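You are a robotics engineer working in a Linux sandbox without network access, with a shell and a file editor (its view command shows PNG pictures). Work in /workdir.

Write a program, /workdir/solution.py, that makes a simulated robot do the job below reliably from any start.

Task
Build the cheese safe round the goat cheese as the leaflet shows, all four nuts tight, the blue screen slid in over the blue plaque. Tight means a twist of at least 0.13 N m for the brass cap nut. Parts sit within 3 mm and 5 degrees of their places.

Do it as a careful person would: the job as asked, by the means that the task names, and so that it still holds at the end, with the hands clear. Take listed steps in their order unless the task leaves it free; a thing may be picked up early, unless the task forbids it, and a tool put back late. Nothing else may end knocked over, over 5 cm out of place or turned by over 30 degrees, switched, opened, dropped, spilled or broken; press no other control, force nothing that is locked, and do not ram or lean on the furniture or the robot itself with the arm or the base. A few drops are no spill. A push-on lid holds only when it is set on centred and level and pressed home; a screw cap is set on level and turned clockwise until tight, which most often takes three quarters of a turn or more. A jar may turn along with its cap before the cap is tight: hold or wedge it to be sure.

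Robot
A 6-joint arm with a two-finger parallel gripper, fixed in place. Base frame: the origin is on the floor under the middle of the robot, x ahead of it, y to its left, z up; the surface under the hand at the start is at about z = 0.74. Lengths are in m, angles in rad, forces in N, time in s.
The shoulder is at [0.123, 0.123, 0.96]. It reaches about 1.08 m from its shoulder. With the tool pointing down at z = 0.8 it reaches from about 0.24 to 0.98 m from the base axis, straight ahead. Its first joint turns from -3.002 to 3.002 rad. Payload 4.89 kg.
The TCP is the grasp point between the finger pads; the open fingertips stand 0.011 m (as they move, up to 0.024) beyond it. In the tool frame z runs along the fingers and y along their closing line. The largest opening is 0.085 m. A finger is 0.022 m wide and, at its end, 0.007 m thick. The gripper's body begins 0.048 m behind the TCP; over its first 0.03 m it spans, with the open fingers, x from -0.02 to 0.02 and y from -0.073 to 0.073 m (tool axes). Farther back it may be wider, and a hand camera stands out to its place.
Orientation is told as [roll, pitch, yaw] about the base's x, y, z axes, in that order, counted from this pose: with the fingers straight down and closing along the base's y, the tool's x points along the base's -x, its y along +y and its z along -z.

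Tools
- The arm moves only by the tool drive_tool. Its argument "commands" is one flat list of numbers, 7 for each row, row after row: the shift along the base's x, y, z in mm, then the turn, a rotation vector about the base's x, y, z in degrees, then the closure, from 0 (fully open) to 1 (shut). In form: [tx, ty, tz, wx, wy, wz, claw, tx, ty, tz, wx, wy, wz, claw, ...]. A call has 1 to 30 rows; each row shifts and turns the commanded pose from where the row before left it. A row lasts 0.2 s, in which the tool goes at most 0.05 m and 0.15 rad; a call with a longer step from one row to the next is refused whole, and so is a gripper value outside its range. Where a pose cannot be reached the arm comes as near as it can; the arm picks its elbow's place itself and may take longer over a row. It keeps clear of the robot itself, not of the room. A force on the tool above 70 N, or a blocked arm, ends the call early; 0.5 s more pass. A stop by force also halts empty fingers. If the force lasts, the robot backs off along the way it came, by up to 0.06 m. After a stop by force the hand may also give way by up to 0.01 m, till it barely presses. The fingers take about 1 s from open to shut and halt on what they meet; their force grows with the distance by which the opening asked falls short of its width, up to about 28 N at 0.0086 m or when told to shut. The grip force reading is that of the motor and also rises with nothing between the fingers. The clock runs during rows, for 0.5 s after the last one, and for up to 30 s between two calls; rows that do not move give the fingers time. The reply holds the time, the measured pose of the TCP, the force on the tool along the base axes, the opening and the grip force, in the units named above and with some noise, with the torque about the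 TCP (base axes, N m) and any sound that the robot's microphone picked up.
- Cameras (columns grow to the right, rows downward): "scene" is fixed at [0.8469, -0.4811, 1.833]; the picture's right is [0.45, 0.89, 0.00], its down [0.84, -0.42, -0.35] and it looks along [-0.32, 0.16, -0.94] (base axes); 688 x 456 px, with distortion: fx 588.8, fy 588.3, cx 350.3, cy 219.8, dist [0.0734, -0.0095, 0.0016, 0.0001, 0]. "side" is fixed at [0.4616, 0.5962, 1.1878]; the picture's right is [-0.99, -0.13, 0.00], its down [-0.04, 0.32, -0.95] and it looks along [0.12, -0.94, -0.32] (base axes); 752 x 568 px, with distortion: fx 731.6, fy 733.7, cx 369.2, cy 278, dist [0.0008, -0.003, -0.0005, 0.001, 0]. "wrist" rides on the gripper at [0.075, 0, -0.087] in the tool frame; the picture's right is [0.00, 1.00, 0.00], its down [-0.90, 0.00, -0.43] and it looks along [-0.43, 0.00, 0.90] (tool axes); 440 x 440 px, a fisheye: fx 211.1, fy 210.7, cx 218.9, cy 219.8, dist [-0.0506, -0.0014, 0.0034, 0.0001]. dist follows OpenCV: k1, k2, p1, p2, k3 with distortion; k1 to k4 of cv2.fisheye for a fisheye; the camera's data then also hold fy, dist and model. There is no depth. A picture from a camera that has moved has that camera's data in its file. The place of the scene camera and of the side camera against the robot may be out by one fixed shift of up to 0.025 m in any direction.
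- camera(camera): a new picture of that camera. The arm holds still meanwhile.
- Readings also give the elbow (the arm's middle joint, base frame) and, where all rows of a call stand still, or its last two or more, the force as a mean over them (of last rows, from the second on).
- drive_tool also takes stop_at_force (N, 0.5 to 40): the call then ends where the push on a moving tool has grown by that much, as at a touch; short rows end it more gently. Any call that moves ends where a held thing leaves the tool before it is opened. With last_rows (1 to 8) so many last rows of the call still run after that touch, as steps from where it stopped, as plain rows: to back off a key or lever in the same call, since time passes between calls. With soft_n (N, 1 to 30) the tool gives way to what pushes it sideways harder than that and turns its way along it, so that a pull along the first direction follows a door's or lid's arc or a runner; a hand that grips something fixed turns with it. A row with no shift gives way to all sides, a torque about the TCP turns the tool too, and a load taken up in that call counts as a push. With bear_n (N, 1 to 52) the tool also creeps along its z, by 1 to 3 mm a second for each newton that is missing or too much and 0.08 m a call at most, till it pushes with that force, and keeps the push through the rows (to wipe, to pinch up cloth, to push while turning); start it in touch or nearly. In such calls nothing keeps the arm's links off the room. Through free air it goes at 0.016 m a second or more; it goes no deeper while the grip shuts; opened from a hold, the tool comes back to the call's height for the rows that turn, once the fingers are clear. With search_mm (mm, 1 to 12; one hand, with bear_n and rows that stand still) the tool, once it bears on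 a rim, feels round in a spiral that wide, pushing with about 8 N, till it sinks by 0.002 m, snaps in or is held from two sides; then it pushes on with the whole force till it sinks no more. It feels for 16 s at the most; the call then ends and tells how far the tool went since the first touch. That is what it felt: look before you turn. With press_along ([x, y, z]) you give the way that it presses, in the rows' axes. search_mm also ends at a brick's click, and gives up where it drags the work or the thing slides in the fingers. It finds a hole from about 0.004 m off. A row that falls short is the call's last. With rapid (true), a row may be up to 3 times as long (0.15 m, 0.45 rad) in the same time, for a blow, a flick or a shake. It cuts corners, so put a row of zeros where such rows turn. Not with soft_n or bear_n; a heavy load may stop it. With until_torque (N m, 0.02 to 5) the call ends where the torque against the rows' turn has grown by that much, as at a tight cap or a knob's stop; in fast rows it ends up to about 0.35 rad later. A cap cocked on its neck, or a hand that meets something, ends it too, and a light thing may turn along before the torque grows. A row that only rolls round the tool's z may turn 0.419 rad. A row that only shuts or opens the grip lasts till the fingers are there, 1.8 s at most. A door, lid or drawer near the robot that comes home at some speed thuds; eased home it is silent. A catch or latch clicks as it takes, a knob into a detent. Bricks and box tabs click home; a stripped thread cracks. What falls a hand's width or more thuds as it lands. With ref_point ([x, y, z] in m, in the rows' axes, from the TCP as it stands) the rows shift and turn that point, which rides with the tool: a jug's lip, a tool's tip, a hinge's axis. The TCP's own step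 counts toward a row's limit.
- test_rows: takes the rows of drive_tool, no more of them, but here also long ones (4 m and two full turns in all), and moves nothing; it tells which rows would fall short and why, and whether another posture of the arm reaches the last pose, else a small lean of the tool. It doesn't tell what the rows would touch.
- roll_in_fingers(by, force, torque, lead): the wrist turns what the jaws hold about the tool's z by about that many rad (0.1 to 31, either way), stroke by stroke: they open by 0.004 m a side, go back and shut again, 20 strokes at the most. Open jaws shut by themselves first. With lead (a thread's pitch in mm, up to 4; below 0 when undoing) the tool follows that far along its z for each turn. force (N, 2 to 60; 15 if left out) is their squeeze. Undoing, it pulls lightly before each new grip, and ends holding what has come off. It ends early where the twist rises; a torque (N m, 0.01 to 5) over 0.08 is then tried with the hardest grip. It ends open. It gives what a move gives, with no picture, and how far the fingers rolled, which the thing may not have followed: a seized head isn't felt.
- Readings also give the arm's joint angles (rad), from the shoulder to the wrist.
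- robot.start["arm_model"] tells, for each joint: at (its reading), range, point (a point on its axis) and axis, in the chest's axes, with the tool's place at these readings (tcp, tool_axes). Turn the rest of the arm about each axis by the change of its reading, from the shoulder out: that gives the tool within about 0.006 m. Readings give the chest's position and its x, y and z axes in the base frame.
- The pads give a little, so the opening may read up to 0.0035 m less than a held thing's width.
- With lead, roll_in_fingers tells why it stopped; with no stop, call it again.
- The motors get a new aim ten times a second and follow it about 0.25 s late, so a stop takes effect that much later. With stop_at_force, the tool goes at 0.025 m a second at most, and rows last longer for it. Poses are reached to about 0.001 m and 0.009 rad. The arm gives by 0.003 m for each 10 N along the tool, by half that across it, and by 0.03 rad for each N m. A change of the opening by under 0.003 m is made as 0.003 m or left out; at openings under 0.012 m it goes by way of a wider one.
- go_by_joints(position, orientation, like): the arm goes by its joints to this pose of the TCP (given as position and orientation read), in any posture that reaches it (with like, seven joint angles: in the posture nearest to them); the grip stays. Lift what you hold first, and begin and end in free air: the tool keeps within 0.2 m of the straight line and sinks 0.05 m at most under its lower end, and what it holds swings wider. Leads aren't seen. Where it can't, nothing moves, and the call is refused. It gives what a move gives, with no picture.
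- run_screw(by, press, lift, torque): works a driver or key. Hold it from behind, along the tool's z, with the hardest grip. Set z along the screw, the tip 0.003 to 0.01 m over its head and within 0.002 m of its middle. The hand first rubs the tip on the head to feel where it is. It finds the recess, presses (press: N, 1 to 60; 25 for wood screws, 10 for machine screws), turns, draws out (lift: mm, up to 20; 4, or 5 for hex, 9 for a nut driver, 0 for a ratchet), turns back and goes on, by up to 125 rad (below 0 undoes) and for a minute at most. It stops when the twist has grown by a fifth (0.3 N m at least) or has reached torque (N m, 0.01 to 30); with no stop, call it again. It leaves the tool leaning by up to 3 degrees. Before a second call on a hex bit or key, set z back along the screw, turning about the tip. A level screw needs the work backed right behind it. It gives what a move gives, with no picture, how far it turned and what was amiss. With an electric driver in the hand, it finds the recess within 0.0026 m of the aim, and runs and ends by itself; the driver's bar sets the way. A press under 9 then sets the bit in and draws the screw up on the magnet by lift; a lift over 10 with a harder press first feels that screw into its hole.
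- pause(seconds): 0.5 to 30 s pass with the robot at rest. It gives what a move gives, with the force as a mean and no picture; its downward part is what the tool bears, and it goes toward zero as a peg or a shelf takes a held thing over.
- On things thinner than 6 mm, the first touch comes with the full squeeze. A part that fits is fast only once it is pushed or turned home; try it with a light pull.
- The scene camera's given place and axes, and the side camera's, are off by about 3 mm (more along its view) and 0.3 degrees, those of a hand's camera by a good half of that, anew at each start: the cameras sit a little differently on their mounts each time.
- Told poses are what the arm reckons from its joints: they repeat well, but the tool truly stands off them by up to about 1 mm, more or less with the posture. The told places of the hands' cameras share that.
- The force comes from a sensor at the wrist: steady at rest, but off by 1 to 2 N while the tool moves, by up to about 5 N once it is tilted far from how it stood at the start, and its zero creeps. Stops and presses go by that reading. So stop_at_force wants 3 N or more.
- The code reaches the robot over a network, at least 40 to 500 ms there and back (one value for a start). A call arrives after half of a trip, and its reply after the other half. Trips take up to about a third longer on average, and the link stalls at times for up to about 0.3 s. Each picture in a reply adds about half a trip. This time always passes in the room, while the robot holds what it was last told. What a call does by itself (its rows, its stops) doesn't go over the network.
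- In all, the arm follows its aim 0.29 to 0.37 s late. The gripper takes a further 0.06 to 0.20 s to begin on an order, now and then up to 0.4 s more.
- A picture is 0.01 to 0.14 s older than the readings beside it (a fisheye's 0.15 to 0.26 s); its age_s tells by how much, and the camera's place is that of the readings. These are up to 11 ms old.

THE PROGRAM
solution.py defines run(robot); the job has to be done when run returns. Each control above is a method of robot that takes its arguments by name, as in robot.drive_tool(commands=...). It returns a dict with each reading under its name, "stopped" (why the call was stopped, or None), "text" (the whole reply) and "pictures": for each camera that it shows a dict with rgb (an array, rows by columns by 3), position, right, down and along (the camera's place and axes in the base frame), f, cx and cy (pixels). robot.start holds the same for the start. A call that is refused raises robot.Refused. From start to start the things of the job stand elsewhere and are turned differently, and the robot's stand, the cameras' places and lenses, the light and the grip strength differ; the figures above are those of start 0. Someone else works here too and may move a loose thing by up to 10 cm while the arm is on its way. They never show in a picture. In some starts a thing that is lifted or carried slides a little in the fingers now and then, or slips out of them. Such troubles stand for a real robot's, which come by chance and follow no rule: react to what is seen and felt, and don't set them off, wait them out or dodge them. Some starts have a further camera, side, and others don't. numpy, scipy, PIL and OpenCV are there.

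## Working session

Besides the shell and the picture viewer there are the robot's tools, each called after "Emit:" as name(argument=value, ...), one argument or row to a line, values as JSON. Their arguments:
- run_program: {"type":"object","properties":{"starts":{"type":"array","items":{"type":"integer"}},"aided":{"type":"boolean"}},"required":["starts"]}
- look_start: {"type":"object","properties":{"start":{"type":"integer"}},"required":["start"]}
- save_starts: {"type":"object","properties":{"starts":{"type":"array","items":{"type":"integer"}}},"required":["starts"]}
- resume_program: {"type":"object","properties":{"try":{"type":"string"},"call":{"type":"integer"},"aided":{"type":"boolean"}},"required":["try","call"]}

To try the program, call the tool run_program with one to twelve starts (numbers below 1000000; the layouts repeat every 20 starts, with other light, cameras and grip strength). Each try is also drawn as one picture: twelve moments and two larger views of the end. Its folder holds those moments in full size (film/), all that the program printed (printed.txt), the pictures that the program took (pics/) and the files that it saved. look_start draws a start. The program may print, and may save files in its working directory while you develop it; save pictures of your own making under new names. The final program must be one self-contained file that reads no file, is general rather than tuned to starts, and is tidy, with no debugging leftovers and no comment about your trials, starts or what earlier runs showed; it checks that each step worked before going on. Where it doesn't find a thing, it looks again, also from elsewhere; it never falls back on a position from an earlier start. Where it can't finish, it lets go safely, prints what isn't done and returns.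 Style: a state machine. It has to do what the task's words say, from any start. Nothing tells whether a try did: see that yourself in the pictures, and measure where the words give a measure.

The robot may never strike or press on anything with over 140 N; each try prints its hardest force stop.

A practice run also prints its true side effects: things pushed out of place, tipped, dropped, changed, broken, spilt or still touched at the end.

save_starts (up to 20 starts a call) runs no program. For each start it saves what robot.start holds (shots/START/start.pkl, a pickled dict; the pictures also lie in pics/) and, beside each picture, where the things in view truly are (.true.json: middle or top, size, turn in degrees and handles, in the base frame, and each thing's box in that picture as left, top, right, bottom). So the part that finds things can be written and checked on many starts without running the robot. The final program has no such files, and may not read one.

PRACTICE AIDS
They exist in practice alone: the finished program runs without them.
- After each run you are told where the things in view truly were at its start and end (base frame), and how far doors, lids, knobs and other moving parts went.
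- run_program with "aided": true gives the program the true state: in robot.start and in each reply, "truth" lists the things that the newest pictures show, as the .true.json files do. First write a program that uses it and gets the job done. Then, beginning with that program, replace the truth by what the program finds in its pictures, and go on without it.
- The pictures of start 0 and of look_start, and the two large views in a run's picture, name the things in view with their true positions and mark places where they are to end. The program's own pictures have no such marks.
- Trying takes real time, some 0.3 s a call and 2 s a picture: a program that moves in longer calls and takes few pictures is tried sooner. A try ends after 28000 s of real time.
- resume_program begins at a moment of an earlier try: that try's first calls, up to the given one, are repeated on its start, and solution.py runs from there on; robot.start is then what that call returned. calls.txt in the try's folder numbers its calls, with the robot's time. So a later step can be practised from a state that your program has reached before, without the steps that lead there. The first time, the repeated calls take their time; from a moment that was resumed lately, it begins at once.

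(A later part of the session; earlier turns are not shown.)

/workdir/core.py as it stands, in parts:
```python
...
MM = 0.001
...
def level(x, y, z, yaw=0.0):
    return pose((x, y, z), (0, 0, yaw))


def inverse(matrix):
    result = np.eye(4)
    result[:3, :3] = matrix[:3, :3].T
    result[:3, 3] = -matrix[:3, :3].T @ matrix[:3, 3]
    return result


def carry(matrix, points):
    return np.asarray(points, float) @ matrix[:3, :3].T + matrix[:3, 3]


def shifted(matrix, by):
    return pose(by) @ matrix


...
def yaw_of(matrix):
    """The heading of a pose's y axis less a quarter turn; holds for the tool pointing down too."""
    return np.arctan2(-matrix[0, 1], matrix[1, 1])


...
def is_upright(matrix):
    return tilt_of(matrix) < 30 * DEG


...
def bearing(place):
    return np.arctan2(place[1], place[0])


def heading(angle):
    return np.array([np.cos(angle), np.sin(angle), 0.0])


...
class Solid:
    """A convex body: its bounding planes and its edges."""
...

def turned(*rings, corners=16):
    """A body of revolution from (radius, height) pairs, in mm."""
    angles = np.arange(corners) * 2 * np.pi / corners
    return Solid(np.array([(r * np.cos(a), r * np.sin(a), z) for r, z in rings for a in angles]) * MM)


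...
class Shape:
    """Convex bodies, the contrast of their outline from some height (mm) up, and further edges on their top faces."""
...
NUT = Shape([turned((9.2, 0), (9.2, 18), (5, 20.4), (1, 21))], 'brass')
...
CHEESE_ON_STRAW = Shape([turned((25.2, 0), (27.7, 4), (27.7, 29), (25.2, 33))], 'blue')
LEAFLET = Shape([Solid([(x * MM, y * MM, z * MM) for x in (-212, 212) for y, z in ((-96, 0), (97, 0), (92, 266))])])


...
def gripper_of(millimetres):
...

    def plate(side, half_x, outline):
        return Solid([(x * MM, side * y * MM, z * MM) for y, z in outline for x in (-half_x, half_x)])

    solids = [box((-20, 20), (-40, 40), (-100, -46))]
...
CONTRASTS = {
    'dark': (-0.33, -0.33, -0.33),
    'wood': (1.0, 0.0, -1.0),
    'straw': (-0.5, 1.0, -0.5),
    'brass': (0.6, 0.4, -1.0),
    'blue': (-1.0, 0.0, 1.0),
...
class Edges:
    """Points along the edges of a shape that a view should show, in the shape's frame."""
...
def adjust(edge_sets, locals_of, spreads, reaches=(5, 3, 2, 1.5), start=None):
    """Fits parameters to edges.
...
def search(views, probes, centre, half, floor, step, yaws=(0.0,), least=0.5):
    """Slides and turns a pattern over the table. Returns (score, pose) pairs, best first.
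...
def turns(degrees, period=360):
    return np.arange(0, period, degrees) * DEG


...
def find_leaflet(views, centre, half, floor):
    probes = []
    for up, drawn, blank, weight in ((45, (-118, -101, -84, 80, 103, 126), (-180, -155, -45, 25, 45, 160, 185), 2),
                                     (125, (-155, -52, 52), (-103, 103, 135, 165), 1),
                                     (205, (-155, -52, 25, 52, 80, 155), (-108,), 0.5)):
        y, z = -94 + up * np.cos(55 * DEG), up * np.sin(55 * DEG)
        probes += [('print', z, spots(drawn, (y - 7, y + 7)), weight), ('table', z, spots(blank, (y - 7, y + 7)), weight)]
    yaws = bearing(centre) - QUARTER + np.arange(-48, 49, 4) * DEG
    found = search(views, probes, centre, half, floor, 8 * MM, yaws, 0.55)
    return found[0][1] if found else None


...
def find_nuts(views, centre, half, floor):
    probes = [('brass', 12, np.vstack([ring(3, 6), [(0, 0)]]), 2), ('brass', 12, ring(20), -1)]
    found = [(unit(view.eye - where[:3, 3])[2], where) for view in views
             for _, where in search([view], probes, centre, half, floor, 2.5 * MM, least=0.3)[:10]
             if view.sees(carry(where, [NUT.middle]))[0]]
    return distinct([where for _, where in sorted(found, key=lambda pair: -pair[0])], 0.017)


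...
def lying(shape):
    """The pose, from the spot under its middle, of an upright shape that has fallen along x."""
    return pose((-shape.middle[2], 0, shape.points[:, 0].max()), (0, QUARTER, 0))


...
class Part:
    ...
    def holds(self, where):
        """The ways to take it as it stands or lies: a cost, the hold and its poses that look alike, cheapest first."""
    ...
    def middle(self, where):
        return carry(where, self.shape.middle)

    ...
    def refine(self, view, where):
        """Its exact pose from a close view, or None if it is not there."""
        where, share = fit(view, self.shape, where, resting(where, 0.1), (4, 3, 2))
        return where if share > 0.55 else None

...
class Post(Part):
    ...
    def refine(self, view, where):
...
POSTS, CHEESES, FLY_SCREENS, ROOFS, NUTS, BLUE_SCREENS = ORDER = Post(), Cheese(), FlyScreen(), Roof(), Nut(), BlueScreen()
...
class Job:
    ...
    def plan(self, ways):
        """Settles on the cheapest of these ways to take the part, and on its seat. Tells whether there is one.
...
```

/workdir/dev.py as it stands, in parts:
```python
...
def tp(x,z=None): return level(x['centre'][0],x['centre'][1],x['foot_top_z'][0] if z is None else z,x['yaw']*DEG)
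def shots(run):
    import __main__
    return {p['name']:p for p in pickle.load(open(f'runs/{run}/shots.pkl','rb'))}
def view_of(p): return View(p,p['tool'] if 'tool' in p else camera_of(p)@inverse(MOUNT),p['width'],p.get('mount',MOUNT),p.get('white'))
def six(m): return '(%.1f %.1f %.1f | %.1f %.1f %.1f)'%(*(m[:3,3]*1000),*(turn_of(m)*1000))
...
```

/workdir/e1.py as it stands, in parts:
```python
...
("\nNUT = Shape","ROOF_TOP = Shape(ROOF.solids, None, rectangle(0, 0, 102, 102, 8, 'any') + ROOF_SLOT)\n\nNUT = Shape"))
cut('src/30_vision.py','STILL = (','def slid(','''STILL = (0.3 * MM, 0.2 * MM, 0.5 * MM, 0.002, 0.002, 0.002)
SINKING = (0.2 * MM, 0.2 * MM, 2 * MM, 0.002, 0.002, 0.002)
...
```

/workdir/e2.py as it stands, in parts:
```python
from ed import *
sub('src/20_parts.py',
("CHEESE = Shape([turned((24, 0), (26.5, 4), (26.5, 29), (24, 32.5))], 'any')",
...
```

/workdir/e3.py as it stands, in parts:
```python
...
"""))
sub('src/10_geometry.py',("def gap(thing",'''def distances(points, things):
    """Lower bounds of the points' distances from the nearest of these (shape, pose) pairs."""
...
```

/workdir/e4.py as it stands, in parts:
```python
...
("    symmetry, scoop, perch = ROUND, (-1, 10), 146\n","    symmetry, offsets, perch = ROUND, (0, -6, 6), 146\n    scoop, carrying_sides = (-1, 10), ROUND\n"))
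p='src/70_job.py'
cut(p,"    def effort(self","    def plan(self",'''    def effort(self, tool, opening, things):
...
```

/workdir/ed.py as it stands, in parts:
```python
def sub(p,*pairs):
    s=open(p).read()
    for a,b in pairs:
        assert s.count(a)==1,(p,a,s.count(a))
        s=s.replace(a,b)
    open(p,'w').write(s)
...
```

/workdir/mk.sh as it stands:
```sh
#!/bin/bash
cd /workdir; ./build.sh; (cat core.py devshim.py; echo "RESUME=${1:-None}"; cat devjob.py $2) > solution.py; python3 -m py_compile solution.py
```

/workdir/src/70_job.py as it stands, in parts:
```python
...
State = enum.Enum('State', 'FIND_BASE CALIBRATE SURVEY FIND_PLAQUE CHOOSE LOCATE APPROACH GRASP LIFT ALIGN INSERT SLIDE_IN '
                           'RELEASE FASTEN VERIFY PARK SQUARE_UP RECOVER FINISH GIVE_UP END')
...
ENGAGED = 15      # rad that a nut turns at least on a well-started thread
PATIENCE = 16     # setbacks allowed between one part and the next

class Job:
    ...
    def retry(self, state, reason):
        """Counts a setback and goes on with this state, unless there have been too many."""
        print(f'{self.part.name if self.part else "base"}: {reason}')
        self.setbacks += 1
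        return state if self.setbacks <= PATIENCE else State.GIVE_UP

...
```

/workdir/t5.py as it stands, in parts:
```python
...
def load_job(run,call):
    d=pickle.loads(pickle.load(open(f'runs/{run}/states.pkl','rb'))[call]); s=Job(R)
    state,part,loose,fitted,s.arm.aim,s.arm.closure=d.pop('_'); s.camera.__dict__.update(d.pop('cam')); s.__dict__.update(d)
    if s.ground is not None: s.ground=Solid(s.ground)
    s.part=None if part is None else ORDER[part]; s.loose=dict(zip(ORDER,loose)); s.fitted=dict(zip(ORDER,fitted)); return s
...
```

```bash
cd /workdir && cat devshim.py devjob.py dev.py ed.py t5.py t8.py s1.py
```

```text
# ================================================================ DEV
import pickle, time
np.set_printoptions(suppress=True, linewidth=200, precision=2)
class Rec:
    def __init__(s, robot):
        s.r=robot; s.start=robot.start; s.Refused=robot.Refused; s.shots=[]; s.n=0; s.last=robot.start; s.truth=list(robot.start.get('truth',[])); s.tag=''
        s.f=open('log.txt','w')
    def log(s,*a): print(*a,file=s.f,flush=True)
    def __getattr__(s,name):
        def call(**kw):
            s.n+=1
            r=getattr(s.r,name)(**kw)
            if name=='camera':
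                p=dict(r['pictures'][kw['camera']]); p['name']='%d'%s.n; p['tag']=s.tag; p['read']={k:v for k,v in r.items() if k!='pictures'}; p['width']=s.last['gripper_width']; p['last']={k:v for k,v in s.last.items() if k!='pictures'}
                s.shots.append(p)
                if 'truth' in r: s.truth=r['truth']
            elif name!='test_rows':
                s.last=r
                c=kw.get('commands'); o={k:v for k,v in kw.items() if k!='commands'}
                extra=' | '.join(l for l in r['text'].split('\n') if not l.startswith(('time','position','orientation','force:','ft_torque','gripper_','joint','elbow','chest','truth','mean force')))
                extra=extra.replace("the force on the tool changed by as much as was asked; the commanded pose now lies on the row's line, as far along as the tool got",'touch')
                s.log('  #%d'%s.n,name[:5],len(c)//7 if c else '',*o.values(),'z %.1f'%(r['position'][2]*1000),'F',r.get('mean force',r['force']),'w %.1f'%(r['gripper_width']*1000),r['gripper_force'],extra[:500])
            return r
        return call
    def save(s): pickle.dump(s.shots,open('shots.pkl','wb'))
def tp(x): return level(x['centre'][0],x['centre'][1],x['foot_top_z'][0],x['yaw']*DEG)
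def tp(x): return level(x['centre'][0],x['centre'][1],x['foot_top_z'][0],x['yaw']*DEG)
TRUE={'post':'grooved post','cheese':'dry goat cheese','fly screen':'fly screen','roof':'slotted roof board','nut':'brass cap nut','blue screen':'blue sliding screen'}
def six(m): return 'None' if m is None else '(%.1f %.1f %.1f | %.0f %.0f %.0f)'%(*(m[:3,3]*1000),*(turn_of(m)*1000))
_fit=fit; SH=[]
def fit(*a,**k):
    r=_fit(*a,**k); SH.append(round(float(r[1]),2)); return r
class DevJob(Job):
    def step(s,state):
        R=s.arm.robot; R.tag=state.name+':'+(s.part.name if s.part else '')
        R.log('==',R.tag,'call',R.n,'t %.0f'%s.arm.reading['time'])
        s.dump(state); s.cur=state.name
        return super().step(state)
    def retry(s,state,reason):
        s.arm.robot.log('   RETRY',s.part and s.part.name,s.cur,'->',state.name,'#%d'%s.arm.robot.n,reason)
        if 'none is seen' in str(reason):
            s.misses=getattr(s,'misses',0)+1
            if s.misses%2==0:
                s.arm.robot.log('   SKIP',s.part.name); k=s.open_seats(s.part)[0]; s.fitted[s.part][k]=s.part.seats[k]; s.setbacks=0; return State.CHOOSE
        if s.held is not None and state is State.RECOVER and not s.holding():
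            R=s.arm.robot; R.log('   DROP',s.part.name,'from',(s.arm.told@s.held)[:3,3]*1000-(0,0,740),'origin',s.where[:2,3]*1000,'base',s.base[:2,3]*1000,'t %.1f'%(s.arm.reading['time']-s.t0))
            R.camera(camera='scene'); R.log('   NOW',[(x['centre'],x['tilt']) for x in R.truth if x['name']==TRUE[s.part.name] and (x['tilt']>3 or np.linalg.norm(x['centre'][:2]-s.arm.told[:2,3])<0.06)])
        return super().retry(state,reason)
    def dump(s,state):
        d={k:v for k,v in s.__dict__.items() if k not in('arm','camera','part','loose','fitted')}
        d['cam']={k:v for k,v in s.camera.__dict__.items() if k!='arm'}
        if d.get('ground') is not None: d['ground']=d['ground'].points
        d['_']=(state.name,ORDER.index(s.part) if s.part else None,[s.loose[p] for p in ORDER],[s.fitted[p] for p in ORDER],s.arm.aim,s.arm.closure)
        s.arm.robot.states.setdefault(s.arm.robot.n,pickle.dumps(d))
    def restore(s,b):
        d=pickle.loads(b); state,part,loose,fitted,s.arm.aim,s.arm.closure=d.pop('_'); s.camera.__dict__.update(d.pop('cam')); s.__dict__.update(d)
        if s.ground is not None: s.ground=Solid(s.ground)
        s.part=None if part is None else ORDER[part]; s.loose=dict(zip(ORDER,loose)); s.fitted=dict(zip(ORDER,fitted)); return State[state]
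    def look(s):
        v=super().look(); R=s.arm.robot
        R.shots[-1].update(tool=v.tool,mount=s.camera.mount,white=s.camera.white,gripped=s.gripped,base=s.base,held=s.held,where=s.where,seat=s.seat,aim=s.arm.aim,part=s.part and s.part.name,floor=s.floor,fitted=[dict(s.fitted[p]) for p in ORDER],loose=[list(s.loose[p]) for p in ORDER],rack=s.rack,leaflet=s.leaflet)
        if s.held is not None:
            c=carry(v.tool@s.held,s.part.shape.middle); x=s.true_part(c)
            if x is not None and isinstance(s.part,FlyScreen):
                e=v.tool[:3,:3].T@(x['centre']-c)*1000
                if np.abs(e).max()>2.5: R.log('   SCREEN OFF #%d'%R.n,e,x['tilt'])
        return v
    def true_part(s,near):
        c=[x for x in s.arm.robot.truth if x['name']==TRUE[s.part.name]]
        return min(c,key=lambda x:np.linalg.norm(np.subtract(x['centre'],near))) if c else None
    def check_hold(s,v):
        R=s.arm.robot; g=s.held; r=super().check_hold(v)
        c=carry(v.tool@s.held,s.part.shape.middle); x=s.true_part(c); s.te=None if x is None else (v.tool[:3,:3].T@(x['centre']-c)*1000,x['tilt'])
        ch=s.held@inverse(g); sl=np.linalg.norm(ch[:3,3])>0.002 or np.linalg.norm(turn_of(ch))>0.015
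        if sl or (x is not None and np.abs(s.te[0]).max()>2.5 and not isinstance(s.part,FlyScreen)): R.log('   SLID' if sl else '   MISS',s.part.name,s.cur,'#%d'%R.n,six(ch),r,'true-est',s.te)
        return r
    def track_safe(s,v):
        b0=s.base; r=super().track_safe(v); R=s.arm.robot
        x=[x for x in R.truth if x['name']=='cheese safe base']
        R.log('   track #%d'%R.n,SH[-1],(inverse(b0)@s.base)[:3,3]*1000,'true-est',(np.array(x[0]['centre'][:2])-s.base[:2,3])*1000 if x else None)
        return r
    def lower(s):
        r=super().lower(); s.arm.robot.log('   lower',s.part.name,'%.1f'%s.height()); return r
    def seen_at(s,v):
        part,seat=s.part,s.seat; SH.clear(); r=super().seen_at(v); x=s.true_part(carry(s.base@seat,part.shape.middle))
        s.arm.robot.log('   seen',part.name,'#%d'%s.arm.robot.n,SH,six(r),'true',x and (carry(inverse(s.base@seat),x['centre'])-part.shape.middle)*1000); return r
    def lift(s):
        s.t0=s.arm.reading['time']; return super().lift()
    def survey(s):
        r=super().survey(); s.arm.robot.log('   stock',[len(s.loose[p]) for p in ORDER],s.leaflet is not None); return r
    def plan(s,ways):
        r=super().plan(ways)
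        if r and (s.seat is None or abs(lean_of(s.hold)[1])>0.3): s.arm.robot.log('   plan',s.part.name,'hold x %.0f lean %.0f'%(s.hold[0,3]*1000,np.degrees(lean_of(s.hold)[1])),s.slot)
        return r
    def grasp(s):
        x=s.true_part(s.part.middle(s.where))
        if x is not None and (not is_upright(s.where) or x['tilt']>3): s.arm.robot.log('   NOTE lying true-est',(x['centre']-s.part.middle(s.where))*1000,x['tilt'],x['yaw'],'%.0f'%np.degrees(yaw_of(s.where)))
        return super().grasp()
    def travel(s,goal):
        key=s.part and (s.part.name,len(s.fitted[s.part]))
        if s.cur=='ALIGN' and key in INJECT and key not in s.__dict__.setdefault('injected',[]):
            s.injected.append(key); poses=s.arm.route(goal,s.cruising_height()); f=INJECT[key]
            if f is None: f=np.random.default_rng(int(s.base[0,3]*1e5)+len(s.injected)).uniform(0.1,0.75)
            s.arm.follow(poses[:max(1,int(f*len(poses)))]); s.arm.grip((s.part.width+8)*MM); s.arm.robot.pause(seconds=1); raise Setback('injected drop')
        super().travel(goal)
INJECT={}
def run(robot):
    R=Rec(robot); R.states={}
    job=DevJob(R); state=State.FIND_BASE
    if RESUME:
        R.n=RESUME[1]; state=job.restore(pickle.load(open('/workdir/runs/%s/states.pkl'%RESUME[0],'rb'))[R.n])
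    try:
        while state is not State.END: state=job.step(state)
    finally:
        R.save(); pickle.dump(R.states,open('states.pkl','wb'))
import pickle,cv2,numpy as np,time
from core import *
from vw import load,sheet
def overlay(view,items,scale=3,crop=None):
    im=np.clip(view.rgb*190,0,255).astype(np.uint8)
    im=cv2.resize(im,None,fx=scale,fy=scale,interpolation=cv2.INTER_CUBIC)
    allp=[]
    for shape,where in items:
        e=Edges(view,shape,where)
        if not len(e.points): continue
        px,n=e.lay(inverse(view.camera)@where); allp.append(px)
        for p in px: cv2.circle(im,tuple(np.round((p+0.5)*scale-0.5).astype(int).tolist()),1,(0,255,0),-1)
    if crop and allp:
        p=np.vstack(allp); lo=np.maximum((p.min(0)-crop)*scale,0).astype(int); hi=((p.max(0)+crop)*scale).astype(int)
        im=im[lo[1]:hi[1],lo[0]:hi[0]]
    return im
def things(S):
    seen=[]
    for p in S.values():
        for x in p['read'].get('truth',[]):
            if not any(x['name']==y['name'] and np.linalg.norm(np.subtract(x['centre'],y['centre']))<0.003 for y in seen): seen.append(x)
    return seen
def tp(x,z=None): return level(x['centre'][0],x['centre'][1],x['foot_top_z'][0] if z is None else z,x['yaw']*DEG)
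def shots(run):
    import __main__
    return {p['name']:p for p in pickle.load(open(f'runs/{run}/shots.pkl','rb'))}
def view_of(p): return View(p,p['tool'] if 'tool' in p else camera_of(p)@inverse(MOUNT),p['width'],p.get('mount',MOUNT),p.get('white'))
def six(m): return '(%.1f %.1f %.1f | %.1f %.1f %.1f)'%(*(m[:3,3]*1000),*(turn_of(m)*1000))
np.set_printoptions(suppress=True,linewidth=200,precision=2)
def sub(p,*pairs):
    s=open(p).read()
    for a,b in pairs:
        assert s.count(a)==1,(p,a,s.count(a))
        s=s.replace(a,b)
    open(p,'w').write(s)
def cut(p,a,b,new):
    s=open(p).read(); i=s.index(a); j=s.index(b,i); open(p,'w').write(s[:i]+new+s[j:])
from dev import *
import core
class R: 
    start={'orientation':[0,0,0],'position':[0.6,0,1]}
def load_job(run,call):
    d=pickle.loads(pickle.load(open(f'runs/{run}/states.pkl','rb'))[call]); s=Job(R)
    state,part,loose,fitted,s.arm.aim,s.arm.closure=d.pop('_'); s.camera.__dict__.update(d.pop('cam')); s.__dict__.update(d)
    if s.ground is not None: s.ground=Solid(s.ground)
    s.part=None if part is None else ORDER[part]; s.loose=dict(zip(ORDER,loose)); s.fitted=dict(zip(ORDER,fitted)); return s
if __name__=='__main__':
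  st=pickle.load(open('runs/025_start17/states.pkl','rb')); print([k for k in st if 430<k<445])
  for c in (438,441):
    j=load_job('025_start17',c); t=j.arm.aim; d=distances(links_of(t),j.obstacles()); print(c,six(t),np.degrees(lean_of(t)),(d*1000).round(0),(links_of(t)[6]*1000).round(0),(links_of(t)[-1]*1000).round(0))
from t5 import *
S=shots('025_start17'); ims=[]
for n in ('481','449','483'):
    p=S[n]; v=view_of(p); T=[x for x in p['read']['truth'] if x['name']=='leaflet'][0]
    ims.append(overlay(v,[(Shape(LEAFLET.solids,'any'),tp(T))],3)[150:1100,200:1150])
sheet(ims[:2],'v/a.png',2,660)
from dev import *
import sys
S=pickle.load(open(sys.argv[1]+'/shots.pkl','rb'))
if len(sys.argv)==2: print(' '.join(p['name']+':'+p['tag'].replace(' ','_')[-14:] for p in S)); sys.exit()
S={p['name']:p for p in S}
ims=[]
for a in sys.argv[3:]:
    n,*c=a.split(':'); im=S[n]['rgb']
    if c: x0,y0,x1,y1=map(int,c[0].split(',')); im=im[y0:y1,x0:x1]
    ims.append(im)
cols=int(sys.argv[2]); sheet(ims,'v/a.png',cols,1320//cols)
```

```bash
cd /workdir && ls runs | tr '\n' ' ' && python3 s1.py runs/023_start17 | cut -c1-600 && python3 s1.py runs/025_start17 && python3 t8.py
```

```text
002_start0 003_start0 004_start0 004_start1 004_start2 004_start3 004_start4 004_start5 004_start6 004_start7 004_start8 004_start9 005_start0 006_start0 007_start0 007_start1 008_start0 008_start1 008_start2 008_start3 009_start1 009_start2 010_start2 011_start1 012_start2 013_start2 014_start2 015_start3 015_start4 015_start5 016_start2 017_start2 018_start5 019_start0 019_start1 019_start3 019_start4 020_start10 020_start11 020_start4 020_start5 020_start6 020_start7 020_start8 020_start9 021_start4 022_start12 022_start13 022_start14 022_start15 022_start16 022_start17 022_start18 022_start19 022_start21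 022_start23 023_start17 024_start17 025_start17 2:FIND_BASE: 4:CALIBRATE: 6:CALIBRATE: 8:CALIBRATE: 10:CALIBRATE: 12:CALIBRATE: 14:SURVEY: 16:SURVEY: 18:SURVEY: 20:SURVEY: 22:SURVEY: 24:SURVEY: 26:SURVEY: 28:SURVEY: 30:SURVEY: 32:SURVEY: 34:SURVEY: 36:FIND_PLAQUE: 38:LOCATE:post 40:APPROACH:post 43:GRASP:post 45:LIFT:post 47:ALIGN:post 50:ALIGN:post 55:SLIDE_IN:post 61:INSERT:post 65:INSERT:post 68:INSERT:post 73:INSERT:post 76:INSERT:post 84:INSERT:post 89:VERIFY:post 91:LOCATE:post 93:APPROACH:post 96:GRASP:post 98:LIFT:post 104:LOCATE:post 106:APPROACH:post 109:GRASP:post 111:LIFT:post 113:ALIGN:post 116:ALIGN:post 124:VERIFY:post 126:LO
307:ATE:fly_screen 309:ACH:fly_screen 312:ASP:fly_screen 314:IFT:fly_screen 320:_UP:fly_screen 323:ASP:fly_screen 325:IFT:fly_screen 327:IGN:fly_screen 330:IGN:fly_screen 339:IFY:fly_screen 341:LOCATE:roof 343:APPROACH:roof 346:GRASP:roof 348:LIFT:roof 350:ALIGN:roof 353:ALIGN:roof 359:VERIFY:roof 361:LOCATE:nut 363:APPROACH:nut 366:GRASP:nut 368:LIFT:nut 370:ALIGN:nut 373:ALIGN:nut 378:INSERT:nut 385:INSERT:nut 395:FASTEN:nut 397:LOCATE:nut 399:APPROACH:nut 402:GRASP:nut 404:LIFT:nut 406:ALIGN:nut 410:RECOVER:nut 412:LOCATE:nut 414:APPROACH:nut 417:GRASP:nut 419:LIFT:nut 422:PARK:nut 428:LOCATE:nut 430:APPROACH:nut 433:GRASP:nut 435:LIFT:nut 437:PARK:nut 440:PARK:nut 443:PARK:nut 447:RECOVER:nut 449:LOCATE:nut 451:LOCATE:nut 453:APPROACH:nut 456:GRASP:nut 458:LIFT:nut 460:ALIGN:nut 464:RECOVER:nut 466:LOCATE:nut 468:LOCATE:nut 470:APPROACH:nut 473:GRASP:nut 475:LIFT:nut 479:RECOVER:nut 481:LOCATE:nut 483:LOCATE:nut 485:LOCATE:nut 487:LOCATE:nut 489:LOCATE:nut 491:LOCATE:nut 493:LOCATE:nut
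```

View /workdir/v/a.png

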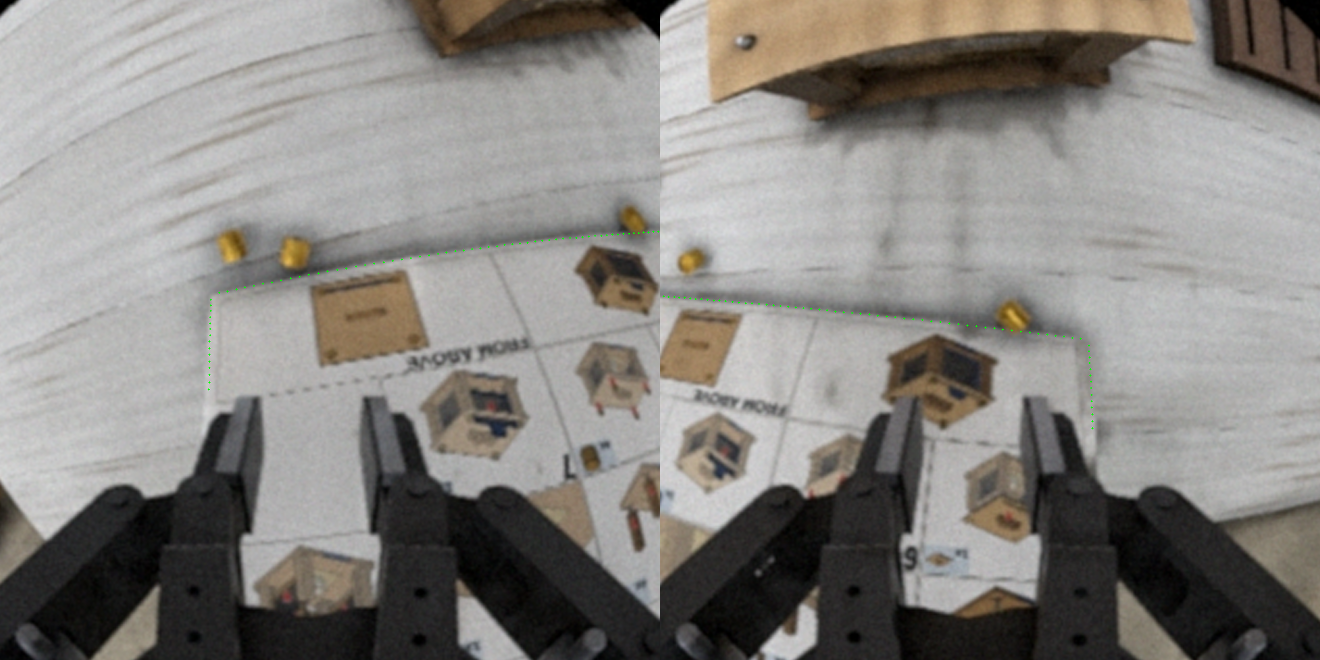

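```bash
cd /workdir && cat > t9.py <<'E'
from t5 import *
import core,glob,sys
core.CONTRASTS['pale']=(0.33,0.33,0.33)
LF=Shape(LEAFLET.solids,'pale')
res=[]
for run in sorted(glob.glob('runs/02[023]_start*'))+['runs/019_start0','runs/019_start1','runs/019_start3']:
    run=run[5:]
    try: S=shots(run)
    except Exception as e: continue
    T=[x for p in S.values() for x in p['read'].get('truth',[]) if x['name']=='leaflet']
    if not T: continue
    T=tp(T[0]); sv=[p for p in S.values() if p['tag'].startswith('SURVEY')][:3]
    est=[p['leaflet'] for p in S.values() if p.get('leaflet') is not None]
    if not est or not sv: continue
    est=est[0]; views=[view_of(p) for p in sv]
    def err(w): d=inverse(T)@w; return '%5.1f %5.1f %5.1f'%(d[0,3]*1000,d[1,3]*1000,np.degrees(yaw_of(d)))
    e0=est@level(0,0.008,0)
    t=time.time()
    vals=np.zeros(3)
    for stage in ((9,7,5,3),(3,2,1.5)):
        es=[Edges(v,LF,e0@level(vals[0],vals[1],0,vals[2])) for v in views]
        vals,share=adjust(es,lambda q:[inverse(v.camera)@e0@level(q[0],q[1],0,q[2]) for v in views],(0.02,0.02,0.1),stage,vals)
    print(run,'|',err(est),'|',err(e0@level(vals[0],vals[1],0,vals[2])),'%.2f'%share,'%.1fs'%(time.time()-t))
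E
python3 t9.py
```

```text
020_start10 |   1.6  -5.2  -2.1 |  -1.2   3.0  -0.0 0.74 0.1s
020_start11 |   2.9  -9.7  -1.1 |  -0.8   1.9   0.1 0.64 0.0s
020_start4 |   0.7 -13.7  -1.1 |  -2.1   1.6  -0.4 0.63 0.1s
020_start5 |   1.0  -9.3  -1.4 |   2.9   2.5  -0.1 0.58 0.0s
020_start6 |   2.2  -5.3   2.1 |   0.7   3.1   0.3 0.74 0.0s
020_start7 |  -1.2 -11.8   2.4 |  -8.2   2.9  -0.0 0.68 0.0s
020_start8 |   2.9  -5.8  -1.3 |   1.0   2.9  -0.3 0.67 0.1s
020_start9 |  -4.9   0.3   2.7 |   2.8   3.1  -0.1 0.68 0.1s
022_start12 |   1.9  -4.9   0.2 |  -2.6   1.4  -0.2 0.59 0.0s
022_start13 |   5.8  -4.9   1.1 |   1.2   3.2  -0.4 0.66 0.0s
022_start14 |   1.8  -9.9  -1.2 |  -1.7   1.5  -0.3 0.56 0.0s
022_start15 |   5.1  -9.3  -6.7 |   1.2   2.9  -0.1 0.67 0.1s
022_start16 |  -2.1  -5.6   0.9 |  -1.1   2.7  -0.4 0.53 0.1s
022_start17 |   0.5 -15.4  -3.5 |  -2.5   0.3   0.2 0.63 0.1s
022_start18 |  -0.4 -10.1  -2.1 |  -4.2   4.1   0.3 0.67 0.1s
022_start19 |   0.8  -4.3   1.0 |  -2.9   2.2  -0.2 0.58 0.1s
022_start21 |   1.7  -9.3  -0.8 |   4.3   3.0  -0.6 0.65 0.0s
022_start23 |  -2.0  -8.0  -0.4 |   2.9   3.1  -0.5 0.63 0.0s
023_start17 |   0.4 -15.4  -3.5 |  -1.9   0.5   0.3 0.63 0.0s
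019_start0 |   2.3  -5.5  -2.0 |  -2.4   2.9   0.4 0.68 0.1s
019_start1 |   1.3  -9.4  -0.7 |   1.3   2.8  -0.4 0.65 0.0s
019_start3 |  -4.2  -0.1  -0.4 | -12.3   2.9  -0.3 0.62 0.0s
```

```bash
cd /workdir && python3 - <<'E'
from ed import *
sub('src/20_parts.py',("""LEAFLET = Shape([Solid([(x * MM, y * MM, z * MM) for x in (-212, 212) for y, z in ((-96, 0), (97, 0), (92, 266))])])
""","""LEAFLET = Shape([prism(212, ((-96, 0), (-96, 3), (92, 266), (97, 0)))])
LEAFLET_FACE = Shape([prism(210, ((-96, 3), (92, 266), (96, 262)))], 'pale')
"""),
("""    def plate(side, half_x, outline):
        return Solid([(x * MM, side * y * MM, z * MM) for y, z in outline for x in (-half_x, half_x)])
""","""    def plate(side, half_x, outline):
        return prism(half_x, [(side * y, z) for y, z in outline])
"""))
sub('src/10_geometry.py',("""def turned(*rings""","""def prism(half, outline):
    \"\"\"A body of (y, z) corners that reaches this far to either side along x, in mm.\"\"\"
    return Solid(np.array([(x, y, z) for x in (-half, half) for y, z in outline]) * MM)


def turned(*rings"""))
sub('src/30_vision.py',("""    'wood': (1.0, 0.0, -1.0),
""","""    'pale': (0.33, 0.33, 0.33),
    'wood': (1.0, 0.0, -1.0),
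"""))
sub('src/40_detect.py',("""    found = search(views, probes, centre, half, floor, 8 * MM, yaws, 0.55)
    return found[0][1] if found else None
""","""    for _, spot in search(views, probes, centre, half, floor, 8 * MM, yaws, 0.55)[:1]:
        rough, values = spot @ level(0, 8 * MM, 0), np.zeros(3)

        def moved(trial):
            return rough @ level(trial[0], trial[1], 0, trial[2])

        for reaches in ((9, 7, 5, 3), (3, 2, 1.5)):
            values, share = adjust([Edges(view, LEAFLET_FACE, moved(values)) for view in views],
                                   lambda trial: [inverse(view.camera) @ moved(trial) for view in views], (0.02, 0.02, 0.1), reaches, values)
        return moved(values) if share > 0.4 else spot
    return None
"""))
E
./build.sh; cat > t9.py <<'E'
from t5 import *
import core,glob,sys
for run in sorted(glob.glob('runs/02[023]_start*'))+['runs/019_start0','runs/019_start1','runs/019_start3']:
    run=run[5:]
    try: S=shots(run)
    except Exception as e: continue
    T=[x for p in S.values() for x in p['read'].get('truth',[]) if x['name']=='leaflet']
    if not T: continue
    T=tp(T[0]); sv=[p for p in S.values() if p['tag'].startswith('SURVEY')][:3]
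    views=[view_of(p) for p in sv]; c=sv[0]['base'][:3,3]
    def err(w): d=inverse(T)@w; return '%5.1f %5.1f %5.1f'%(d[0,3]*1000,d[1,3]*1000,np.degrees(yaw_of(d)))
    print(run,'|',err(find_leaflet(views,c+0.3*heading(bearing(c)),0.35,sv[0]['floor'])))
E
python3 t9.py
```

```text
020_start10 |   0.2   1.3   0.0
020_start11 |   1.5   0.1   0.1
020_start4 |  -0.1   0.0  -0.4
020_start5 |   2.4   0.7  -0.1
020_start6 |   3.7   1.2   0.3
020_start7 |   4.2   1.1  -0.1
020_start8 |   2.8   1.1  -0.4
020_start9 |   1.1   1.5  -0.1
022_start12 |   8.8   0.1  -0.3
022_start13 |   0.4   1.0  -0.4
022_start14 |   0.5   0.2  -0.3
022_start15 |   1.1   1.1  -0.1
022_start16 |   3.5   1.2  -0.4
022_start17 |   1.8  -1.6   0.2
022_start18 |   1.0   2.1   0.2
022_start19 |  -1.3   0.9  -0.2
022_start21 |   3.8   1.0  -0.6
022_start23 |  -3.4   1.4  -0.5
023_start17 |   2.3  -1.3   0.2
019_start0 |  -0.8   1.1   0.4
019_start1 |   0.7   0.9  -0.4
019_start3 |  -3.4   1.1  -0.3
```

```bash
cd /workdir && grep -nE "^==|RETRY|NOW|DROP|NOTE|plan" runs/025_start17/log.txt | sed -n '/call 404/,$p' | cut -c1-170 | head -70; cat > t10.py <<'E'
from t5 import *
S=shots('025_start17'); j=load_job('025_start17',404)
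for n in ('412','414','428','430','449','451','466','481','483','485','487'):
    p=S[n]; v=view_of(p)
    T=[x for x in p['read']['truth'] if x['name']=='brass cap nut' and x['centre'][2]<0.77]
    found=find_nuts([v],v.tool[:3,3],0.2,p['floor'])
    for w in found:
        r=NUTS.refine(v,w)
        if r is None: print(n,'none',six(w)); continue
        x=min(T,key=lambda x:np.linalg.norm(x['centre']-NUTS.middle(r)))
        print(n,'up' if is_upright(r) else 'ly',(NUTS.middle(r)-x['centre'])*1000,'dist %.0f'%(1000*np.linalg.norm(v.eye-x['centre'])),'axis',r[:3,2],'tilt',x['tilt'],'yaw',x['yaw'],x['size'])
E
python3 t10.py
```

```text
125:== ALIGN:nut call 404 t 1035
127:   RETRY nut ALIGN -> RECOVER #405 stopped in row 5: the held thing left the tool; the commanded pose is now the measured one
128:   DROP nut from [ 449.4  -557.98  135.82] origin [ 449.21 -557.47] base [ 364.1  -366.91] t 4.2
129:   NOW [([0.454, -0.535, 0.749], 90)]
130:== RECOVER:nut call 406 t 1037
135:== CHOOSE:nut call 410 t 1046
136:== LOCATE:nut call 410 t 1046
138:== APPROACH:nut call 412 t 1048
139:   plan nut hold x -19 lean -90 None
142:== GRASP:nut call 415 t 1058
143:   NOTE lying true-est [ 0.44 -0.54  0.68] 90 -14.0 76
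145:== LIFT:nut call 417 t 1060
147:   RETRY nut LIFT -> PARK #419 it has to be gripped anew
148:== PARK:nut call 419 t 1062
155:== LOCATE:nut call 426 t 1084
157:== APPROACH:nut call 428 t 1089
158:   plan nut hold x -18 lean -45 None
161:== GRASP:nut call 431 t 1097
162:   NOTE lying true-est [0.32 0.09 0.68] 90 165.0 -105
164:== LIFT:nut call 433 t 1099
166:   RETRY nut LIFT -> PARK #435 it has to be gripped anew
167:== PARK:nut call 435 t 1102
170:   RETRY nut PARK -> RECOVER #438 stopped in row 6: the arm was blocked (forearm on something outside); the commanded pose is now the measured one
171:== RECOVER:nut call 438 t 1112
172:== PARK:nut call 438 t 1112
175:   RETRY nut PARK -> RECOVER #441 stopped in row 6: the arm was blocked (forearm on something outside); the commanded pose is now the measured one
176:== RECOVER:nut call 441 t 1119
177:== PARK:nut call 441 t 1119
179:   RETRY nut PARK -> RECOVER #442 stopped in row 15: the held thing left the tool; the commanded pose is now the measured one
180:   DROP nut from [ 524.56 -486.6    57.86] origin [ 526.48 -455.97] base [ 364.55 -366.29] t 23.0
181:   NOW [([0.594, -0.513, 0.749], 90)]
182:== RECOVER:nut call 443 t 1122
187:== CHOOSE:nut call 447 t 1133
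188:== LOCATE:nut call 447 t 1133
190:== APPROACH:nut call 449 t 1136
191:   RETRY nut APPROACH -> LOCATE #449 the hand cannot get at it
192:== LOCATE:nut call 449 t 1136
194:== APPROACH:nut call 451 t 1140
197:== GRASP:nut call 454 t 1148
199:== LIFT:nut call 456 t 1150
201:== ALIGN:nut call 458 t 1152
203:   RETRY nut ALIGN -> RECOVER #459 stopped in row 6: the held thing left the tool; the commanded pose is now the measured one
204:   DROP nut from [ 278.2  -650.84  183.02] origin [ 278.   -651.08] base [ 366.01 -366.8 ] t 4.5
205:   NOW [([0.594, -0.513, 0.749], 90), ([0.328, -0.71, 0.749], 90)]
206:== RECOVER:nut call 460 t 1154
211:== CHOOSE:nut call 464 t 1162
212:== LOCATE:nut call 464 t 1162
214:== APPROACH:nut call 466 t 1166
215:   RETRY nut APPROACH -> LOCATE #466 the hand cannot get at it
216:== LOCATE:nut call 466 t 1166
218:== APPROACH:nut call 468 t 1169
221:== GRASP:nut call 471 t 1176
223:== LIFT:nut call 473 t 1178
225:   RETRY nut LIFT -> RECOVER #474 stopped in row 7: the held thing left the tool; the commanded pose is now the measured one
226:   DROP nut from [ 371.69 -669.88   34.48] origin [ 372.24 -669.97] base [ 365.79 -366.78] t 2.1
227:   NOW [([0.594, -0.513, 0.749], 90), ([0.37, -0.695, 0.749], 90), ([0.328, -0.71, 0.749], 90)]
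228:== RECOVER:nut call 475 t 1180
233:== CHOOSE:nut call 479 t 1189
234:== LOCATE:nut call 479 t 1189
236:== APPROACH:nut call 481 t 1192
237:   RETRY nut APPROACH -> LOCATE #481 the hand cannot get at it
238:== LOCATE:nut call 481 t 1192
240:== APPROACH:nut call 483 t 1196
241:   RETRY nut APPROACH -> LOCATE #483 the hand cannot get at it
242:== LOCATE:nut call 483 t 1196
244:== APPROACH:nut call 485 t 1200
245:   RETRY nut APPROACH -> LOCATE #485 the hand cannot get at it
246:== LOCATE:nut call 485 t 1200
248:== APPROACH:nut call 487 t 1203
249:   RETRY nut APPROACH -> LOCATE #487 the hand cannot get at it
412 ly [-1.16  0.23 -0.68] dist 305 axis [0.19 0.98 0.  ] tilt 90 yaw -14.0 [0.019, 0.018, 0.021]
412 up [-2.53  0.54 -1.38] dist 339 axis [0. 0. 1.] tilt 0 yaw -30.0 [0.019, 0.018, 0.021]
412 up [-1.46 -1.72 -1.38] dist 358 axis [0. 0. 1.] tilt 0 yaw 124.0 [0.019, 0.018, 0.021]
414 ly [-0.42  0.56 -0.68] dist 159 axis [0.24 0.97 0.  ] tilt 90 yaw -14.0 [0.019, 0.018, 0.021]
414 up [-1.33  0.21 -1.38] dist 165 axis [ 0. -0.  1.] tilt 0 yaw -30.0 [0.019, 0.018, 0.021]
428 ly [-0.66  1.6  -0.68] dist 308 axis [-0.26 -0.96  0.  ] tilt 90 yaw 165.0 [0.019, 0.018, 0.021]
428 none (371.6 -670.9 739.1 | 0.0 0.0 0.0)
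430 ly [-0.3  -0.1  -0.68] dist 169 axis [-0.3  -0.95 -0.  ] tilt 90 yaw 165.0 [0.019, 0.018, 0.021]
449 ly [ 2.1   0.77 -0.68] dist 326 axis [1.   0.03 0.  ] tilt 90 yaw 90.0 [0.019, 0.018, 0.021]
449 none (371.7 -668.9 739.1 | 0.0 0.0 0.0)
451 up [ 0.22 -1.23 -1.38] dist 306 axis [0. 0. 1.] tilt 0 yaw 124.0 [0.019, 0.018, 0.021]
451 none (374.7 -671.0 739.1 | 0.0 0.0 0.0)
466 up [-0.15 -0.56  0.62] dist 327 axis [0. 0. 1.] tilt 90 yaw 44.0 [0.019, 0.018, 0.021]
466 up [-1.45  0.45 -1.38] dist 328 axis [-0.  0.  1.] tilt 0 yaw -30.0 [0.019, 0.018, 0.021]
481 up [-0.39  1.47  0.62] dist 312 axis [-0. -0.  1.] tilt 90 yaw 18.0 [0.019, 0.018, 0.021]
481 ly [-0.44 -0.27 -0.68] dist 316 axis [-0.76  0.66 -0.  ] tilt 90 yaw 44.0 [0.019, 0.018, 0.021]
481 ly [ 2.5   0.24 -0.68] dist 406 axis [ 0.89 -0.46  0.  ] tilt 90 yaw 90.0 [0.019, 0.018, 0.021]
483 ly [ 0.71  0.13 -0.68] dist 307 axis [-1.   -0.02 -0.  ] tilt 90 yaw 90.0 [0.019, 0.018, 0.021]
485 up [-0.34  0.26  0.62] dist 307 axis [ 0. -0.  1.] tilt 90 yaw 44.0 [0.019, 0.018, 0.021]
485 up [-1.76  0.23  0.62] dist 311 axis [ 0. -0.  1.] tilt 90 yaw 18.0 [0.019, 0.018, 0.021]
487 up [-0.66  0.42  0.62] dist 308 axis [-0. -0.  1.] tilt 90 yaw 18.0 [0.019, 0.018, 0.021]
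487 ly [-0.46 -0.14 -0.68] dist 310 axis [ 0.8  -0.59  0.  ] tilt 90 yaw 44.0 [0.019, 0.018, 0.021]
```

```bash
cd /workdir && cat > t10.py <<'E'
from t5 import *
S=shots('025_start17'); S0=shots('023_start17')
sv=[p for p in S0.values() if p['tag'].startswith('SURVEY')][:3]; c=sv[0]['base'][:3,3]
LF=find_leaflet([view_of(p) for p in sv],c+0.3*heading(bearing(c)),0.35,sv[0]['floor'])
for call in (449,466,481,483,485,487):
    j=load_job('025_start17',call); j.leaflet=LF; t=time.time()
    w=j.where; r=j.plan(NUTS.holds(w)); 
    print(call,is_upright(w),'from foot %.1f'%(-96-1000*carry(inverse(LF),NUTS.middle(w))[1]),r,r and (six(inverse(level(*NUTS.middle(j.where)))@j.where@j.hold),j.slot),'%.1fs'%(time.time()-t))
# synthetic: nuts touching the foot at any yaw
j=load_job('025_start17',449); j.leaflet=LF; j.loose[NUTS]=[]
for d in (9.5,11,14):
  out=[]
  for yaw in turns(30):
    w=LF@level(0.02,-0.096-d*MM,0,yaw)@lying(NUT); ymax=carry(inverse(LF)@w,NUT.points)[:,1].max()
    w=shifted(w,-LF[:3,1]*max(0,ymax+0.096))
    t=time.time(); r=j.plan(NUTS.holds(w)); out.append('%d(%.0f)'%(r,time.time()-t))
  print(d,out)
E
python3 t10.py
```

```text
449 False from foot 12.0 True ('(-4.4 4.1 18.7 | 1155.1 2921.5 0.0)', None) 0.4s
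466 True from foot 33.9 True ('(0.0 0.0 16.9 | -1570.8 -2720.7 0.0)', 3) 2.0s
481 True from foot 19.9 True ('(-0.0 -0.0 16.9 | 1570.8 2720.7 0.0)', 3) 2.1s
483 False from foot 12.0 True ('(-4.3 4.2 18.7 | -1171.1 -2915.2 -0.0)', None) 0.4s
485 True from foot 34.9 True ('(0.0 -0.0 16.9 | -813.1 -3034.5 -0.0)', 3) 4.2s
487 True from foot 19.4 True ('(-0.0 -0.0 16.9 | 1570.8 2720.7 0.0)', 3) 1.7s
9.5 ['1(0)', '1(0)', '1(0)', '1(0)', '1(0)', '1(0)', '1(0)', '1(0)', '1(0)', '1(0)', '1(0)', '1(0)']
11 ['1(0)', '1(0)', '1(0)', '1(0)', '1(0)', '1(0)', '1(0)', '1(0)', '1(0)', '1(0)', '1(0)', '1(0)']
14 ['1(0)', '1(0)', '1(0)', '1(0)', '1(0)', '1(0)', '1(0)', '1(0)', '1(0)', '1(0)', '1(0)', '1(0)']
```

```bash
cd /workdir && python3 - <<'E'
from ed import *
sub('src/70_job.py',("PATIENCE = 16     # setbacks allowed between one part and the next","PATIENCE = 70     # setbacks allowed between one part and the next; one that calls for a search counts as five"),
("        self.setbacks += 1\n","        self.setbacks += 5 if state in (State.FIND_BASE, State.SURVEY) else 1\n"))
E
./mk.sh None
```

```text
(no output)
```

Emit:
run_program(
  starts=[17],
  aided=true,
)

```text
start 17: the program ran to its end; ended at 2001 s after 570 calls; force stops 0; side effects: none; picture: runs/026_start17/film.png
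truly, at the start (base frame, m): cheese safe base middle [0.365, -0.371, 0.817], turned -126.0 degrees; grooved post middle [0.518, -0.491, 0.802], turned 21.0 degrees; grooved post middle [0.617, -0.379, 0.802], turned -128.0 degrees; grooved post middle [0.703, -0.36, 0.802], turned 43.0 degrees; grooved post middle [0.665, -0.428, 0.802], turned 91.0 degrees; fly screen middle [0.5, -0.184, 0.805], turned -43.0 degrees; fly screen middle [0.526, -0.156, 0.805], turned -43.0 degrees; fly screen middle [0.552, -0.129, 0.805], turned -43.0 degrees; blue sliding screen middle [0.578, -0.101, 0.824], turned -43.0 degrees; slotted roof board middle [0.125, -0.525, 0.758], turned -128.0 degrees; dry goat cheese middle [0.18, -0.735, 0.756], turned 9.0 degrees; brass cap nut middle [0.45, -0.557, 0.751], turned -63.0 degrees; brass cap nut middle [0.373, -0.67, 0.751], turned -30.0 degrees; brass cap nut middle [0.278, -0.651, 0.751], turned 124.0 degrees; brass cap nut middle [0.347, -0.581, 0.751], turned -56.0 degrees; screen holder middle [0.539, -0.143, 0.756], turned -133.0 degrees
truly, at the end (base frame, m): cheese safe base middle [0.366, -0.368, 0.817], turned -126.0 degrees; grooved post middle [0.383, -0.479, 0.816], turned 55.0 degrees; grooved post middle [0.348, -0.256, 0.816], turned -127.0 degrees; grooved post middle [0.478, -0.35, 0.816], turned 144.0 degrees; grooved post middle [0.254, -0.385, 0.816], turned -36.0 degrees; fly screen middle [0.414, -0.303, 0.818], turned -36.0 degrees; fly screen middle [0.319, -0.431, 0.818], turned -36.0 degrees; fly screen middle [0.431, -0.414, 0.818], turned -126.0 degrees; blue sliding screen middle [0.301, -0.321, 0.837], turned -126.0 degrees; slotted roof board middle [0.366, -0.367, 0.896], turned -126.0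 degrees; dry goat cheese middle [0.365, -0.368, 0.774], turned 48.0 degrees; brass cap nut middle [0.383, -0.479, 0.898], turned -57.0 degrees; brass cap nut middle [0.348, -0.256, 0.898], turned -41.0 degrees; brass cap nut middle [0.254, -0.385, 0.898], turned 58.0 degrees; brass cap nut middle [0.478, -0.35, 0.898], turned -57.0 degrees; leaflet middle [0.553, -0.692, 0.873], turned -140.0 degrees
post: stopped in row 10: the held thing left the tool; the commanded pose is now the measured one
post: it is not where it was
post: it has to be gripped anew
post: it has to be gripped anew
fly screen: it has to be gripped anew
nut: stopped in row 5: the held thing left the tool; the commanded pose is now the measured one
nut: it has moved
nut: it is not as it seemed
nut: it has to be gripped anew
nut: it is not as it seemed
nut: it has to be gripped anew
nut: stopped in row 6: the held thing left the tool; the commanded pose is now the measured one
nut: stopped in row 7: the held thing left the tool; the commanded pose is now the measured one
nut: it is not as it seemed
nut: it has to be gripped anew
The cheese safe is built.
```

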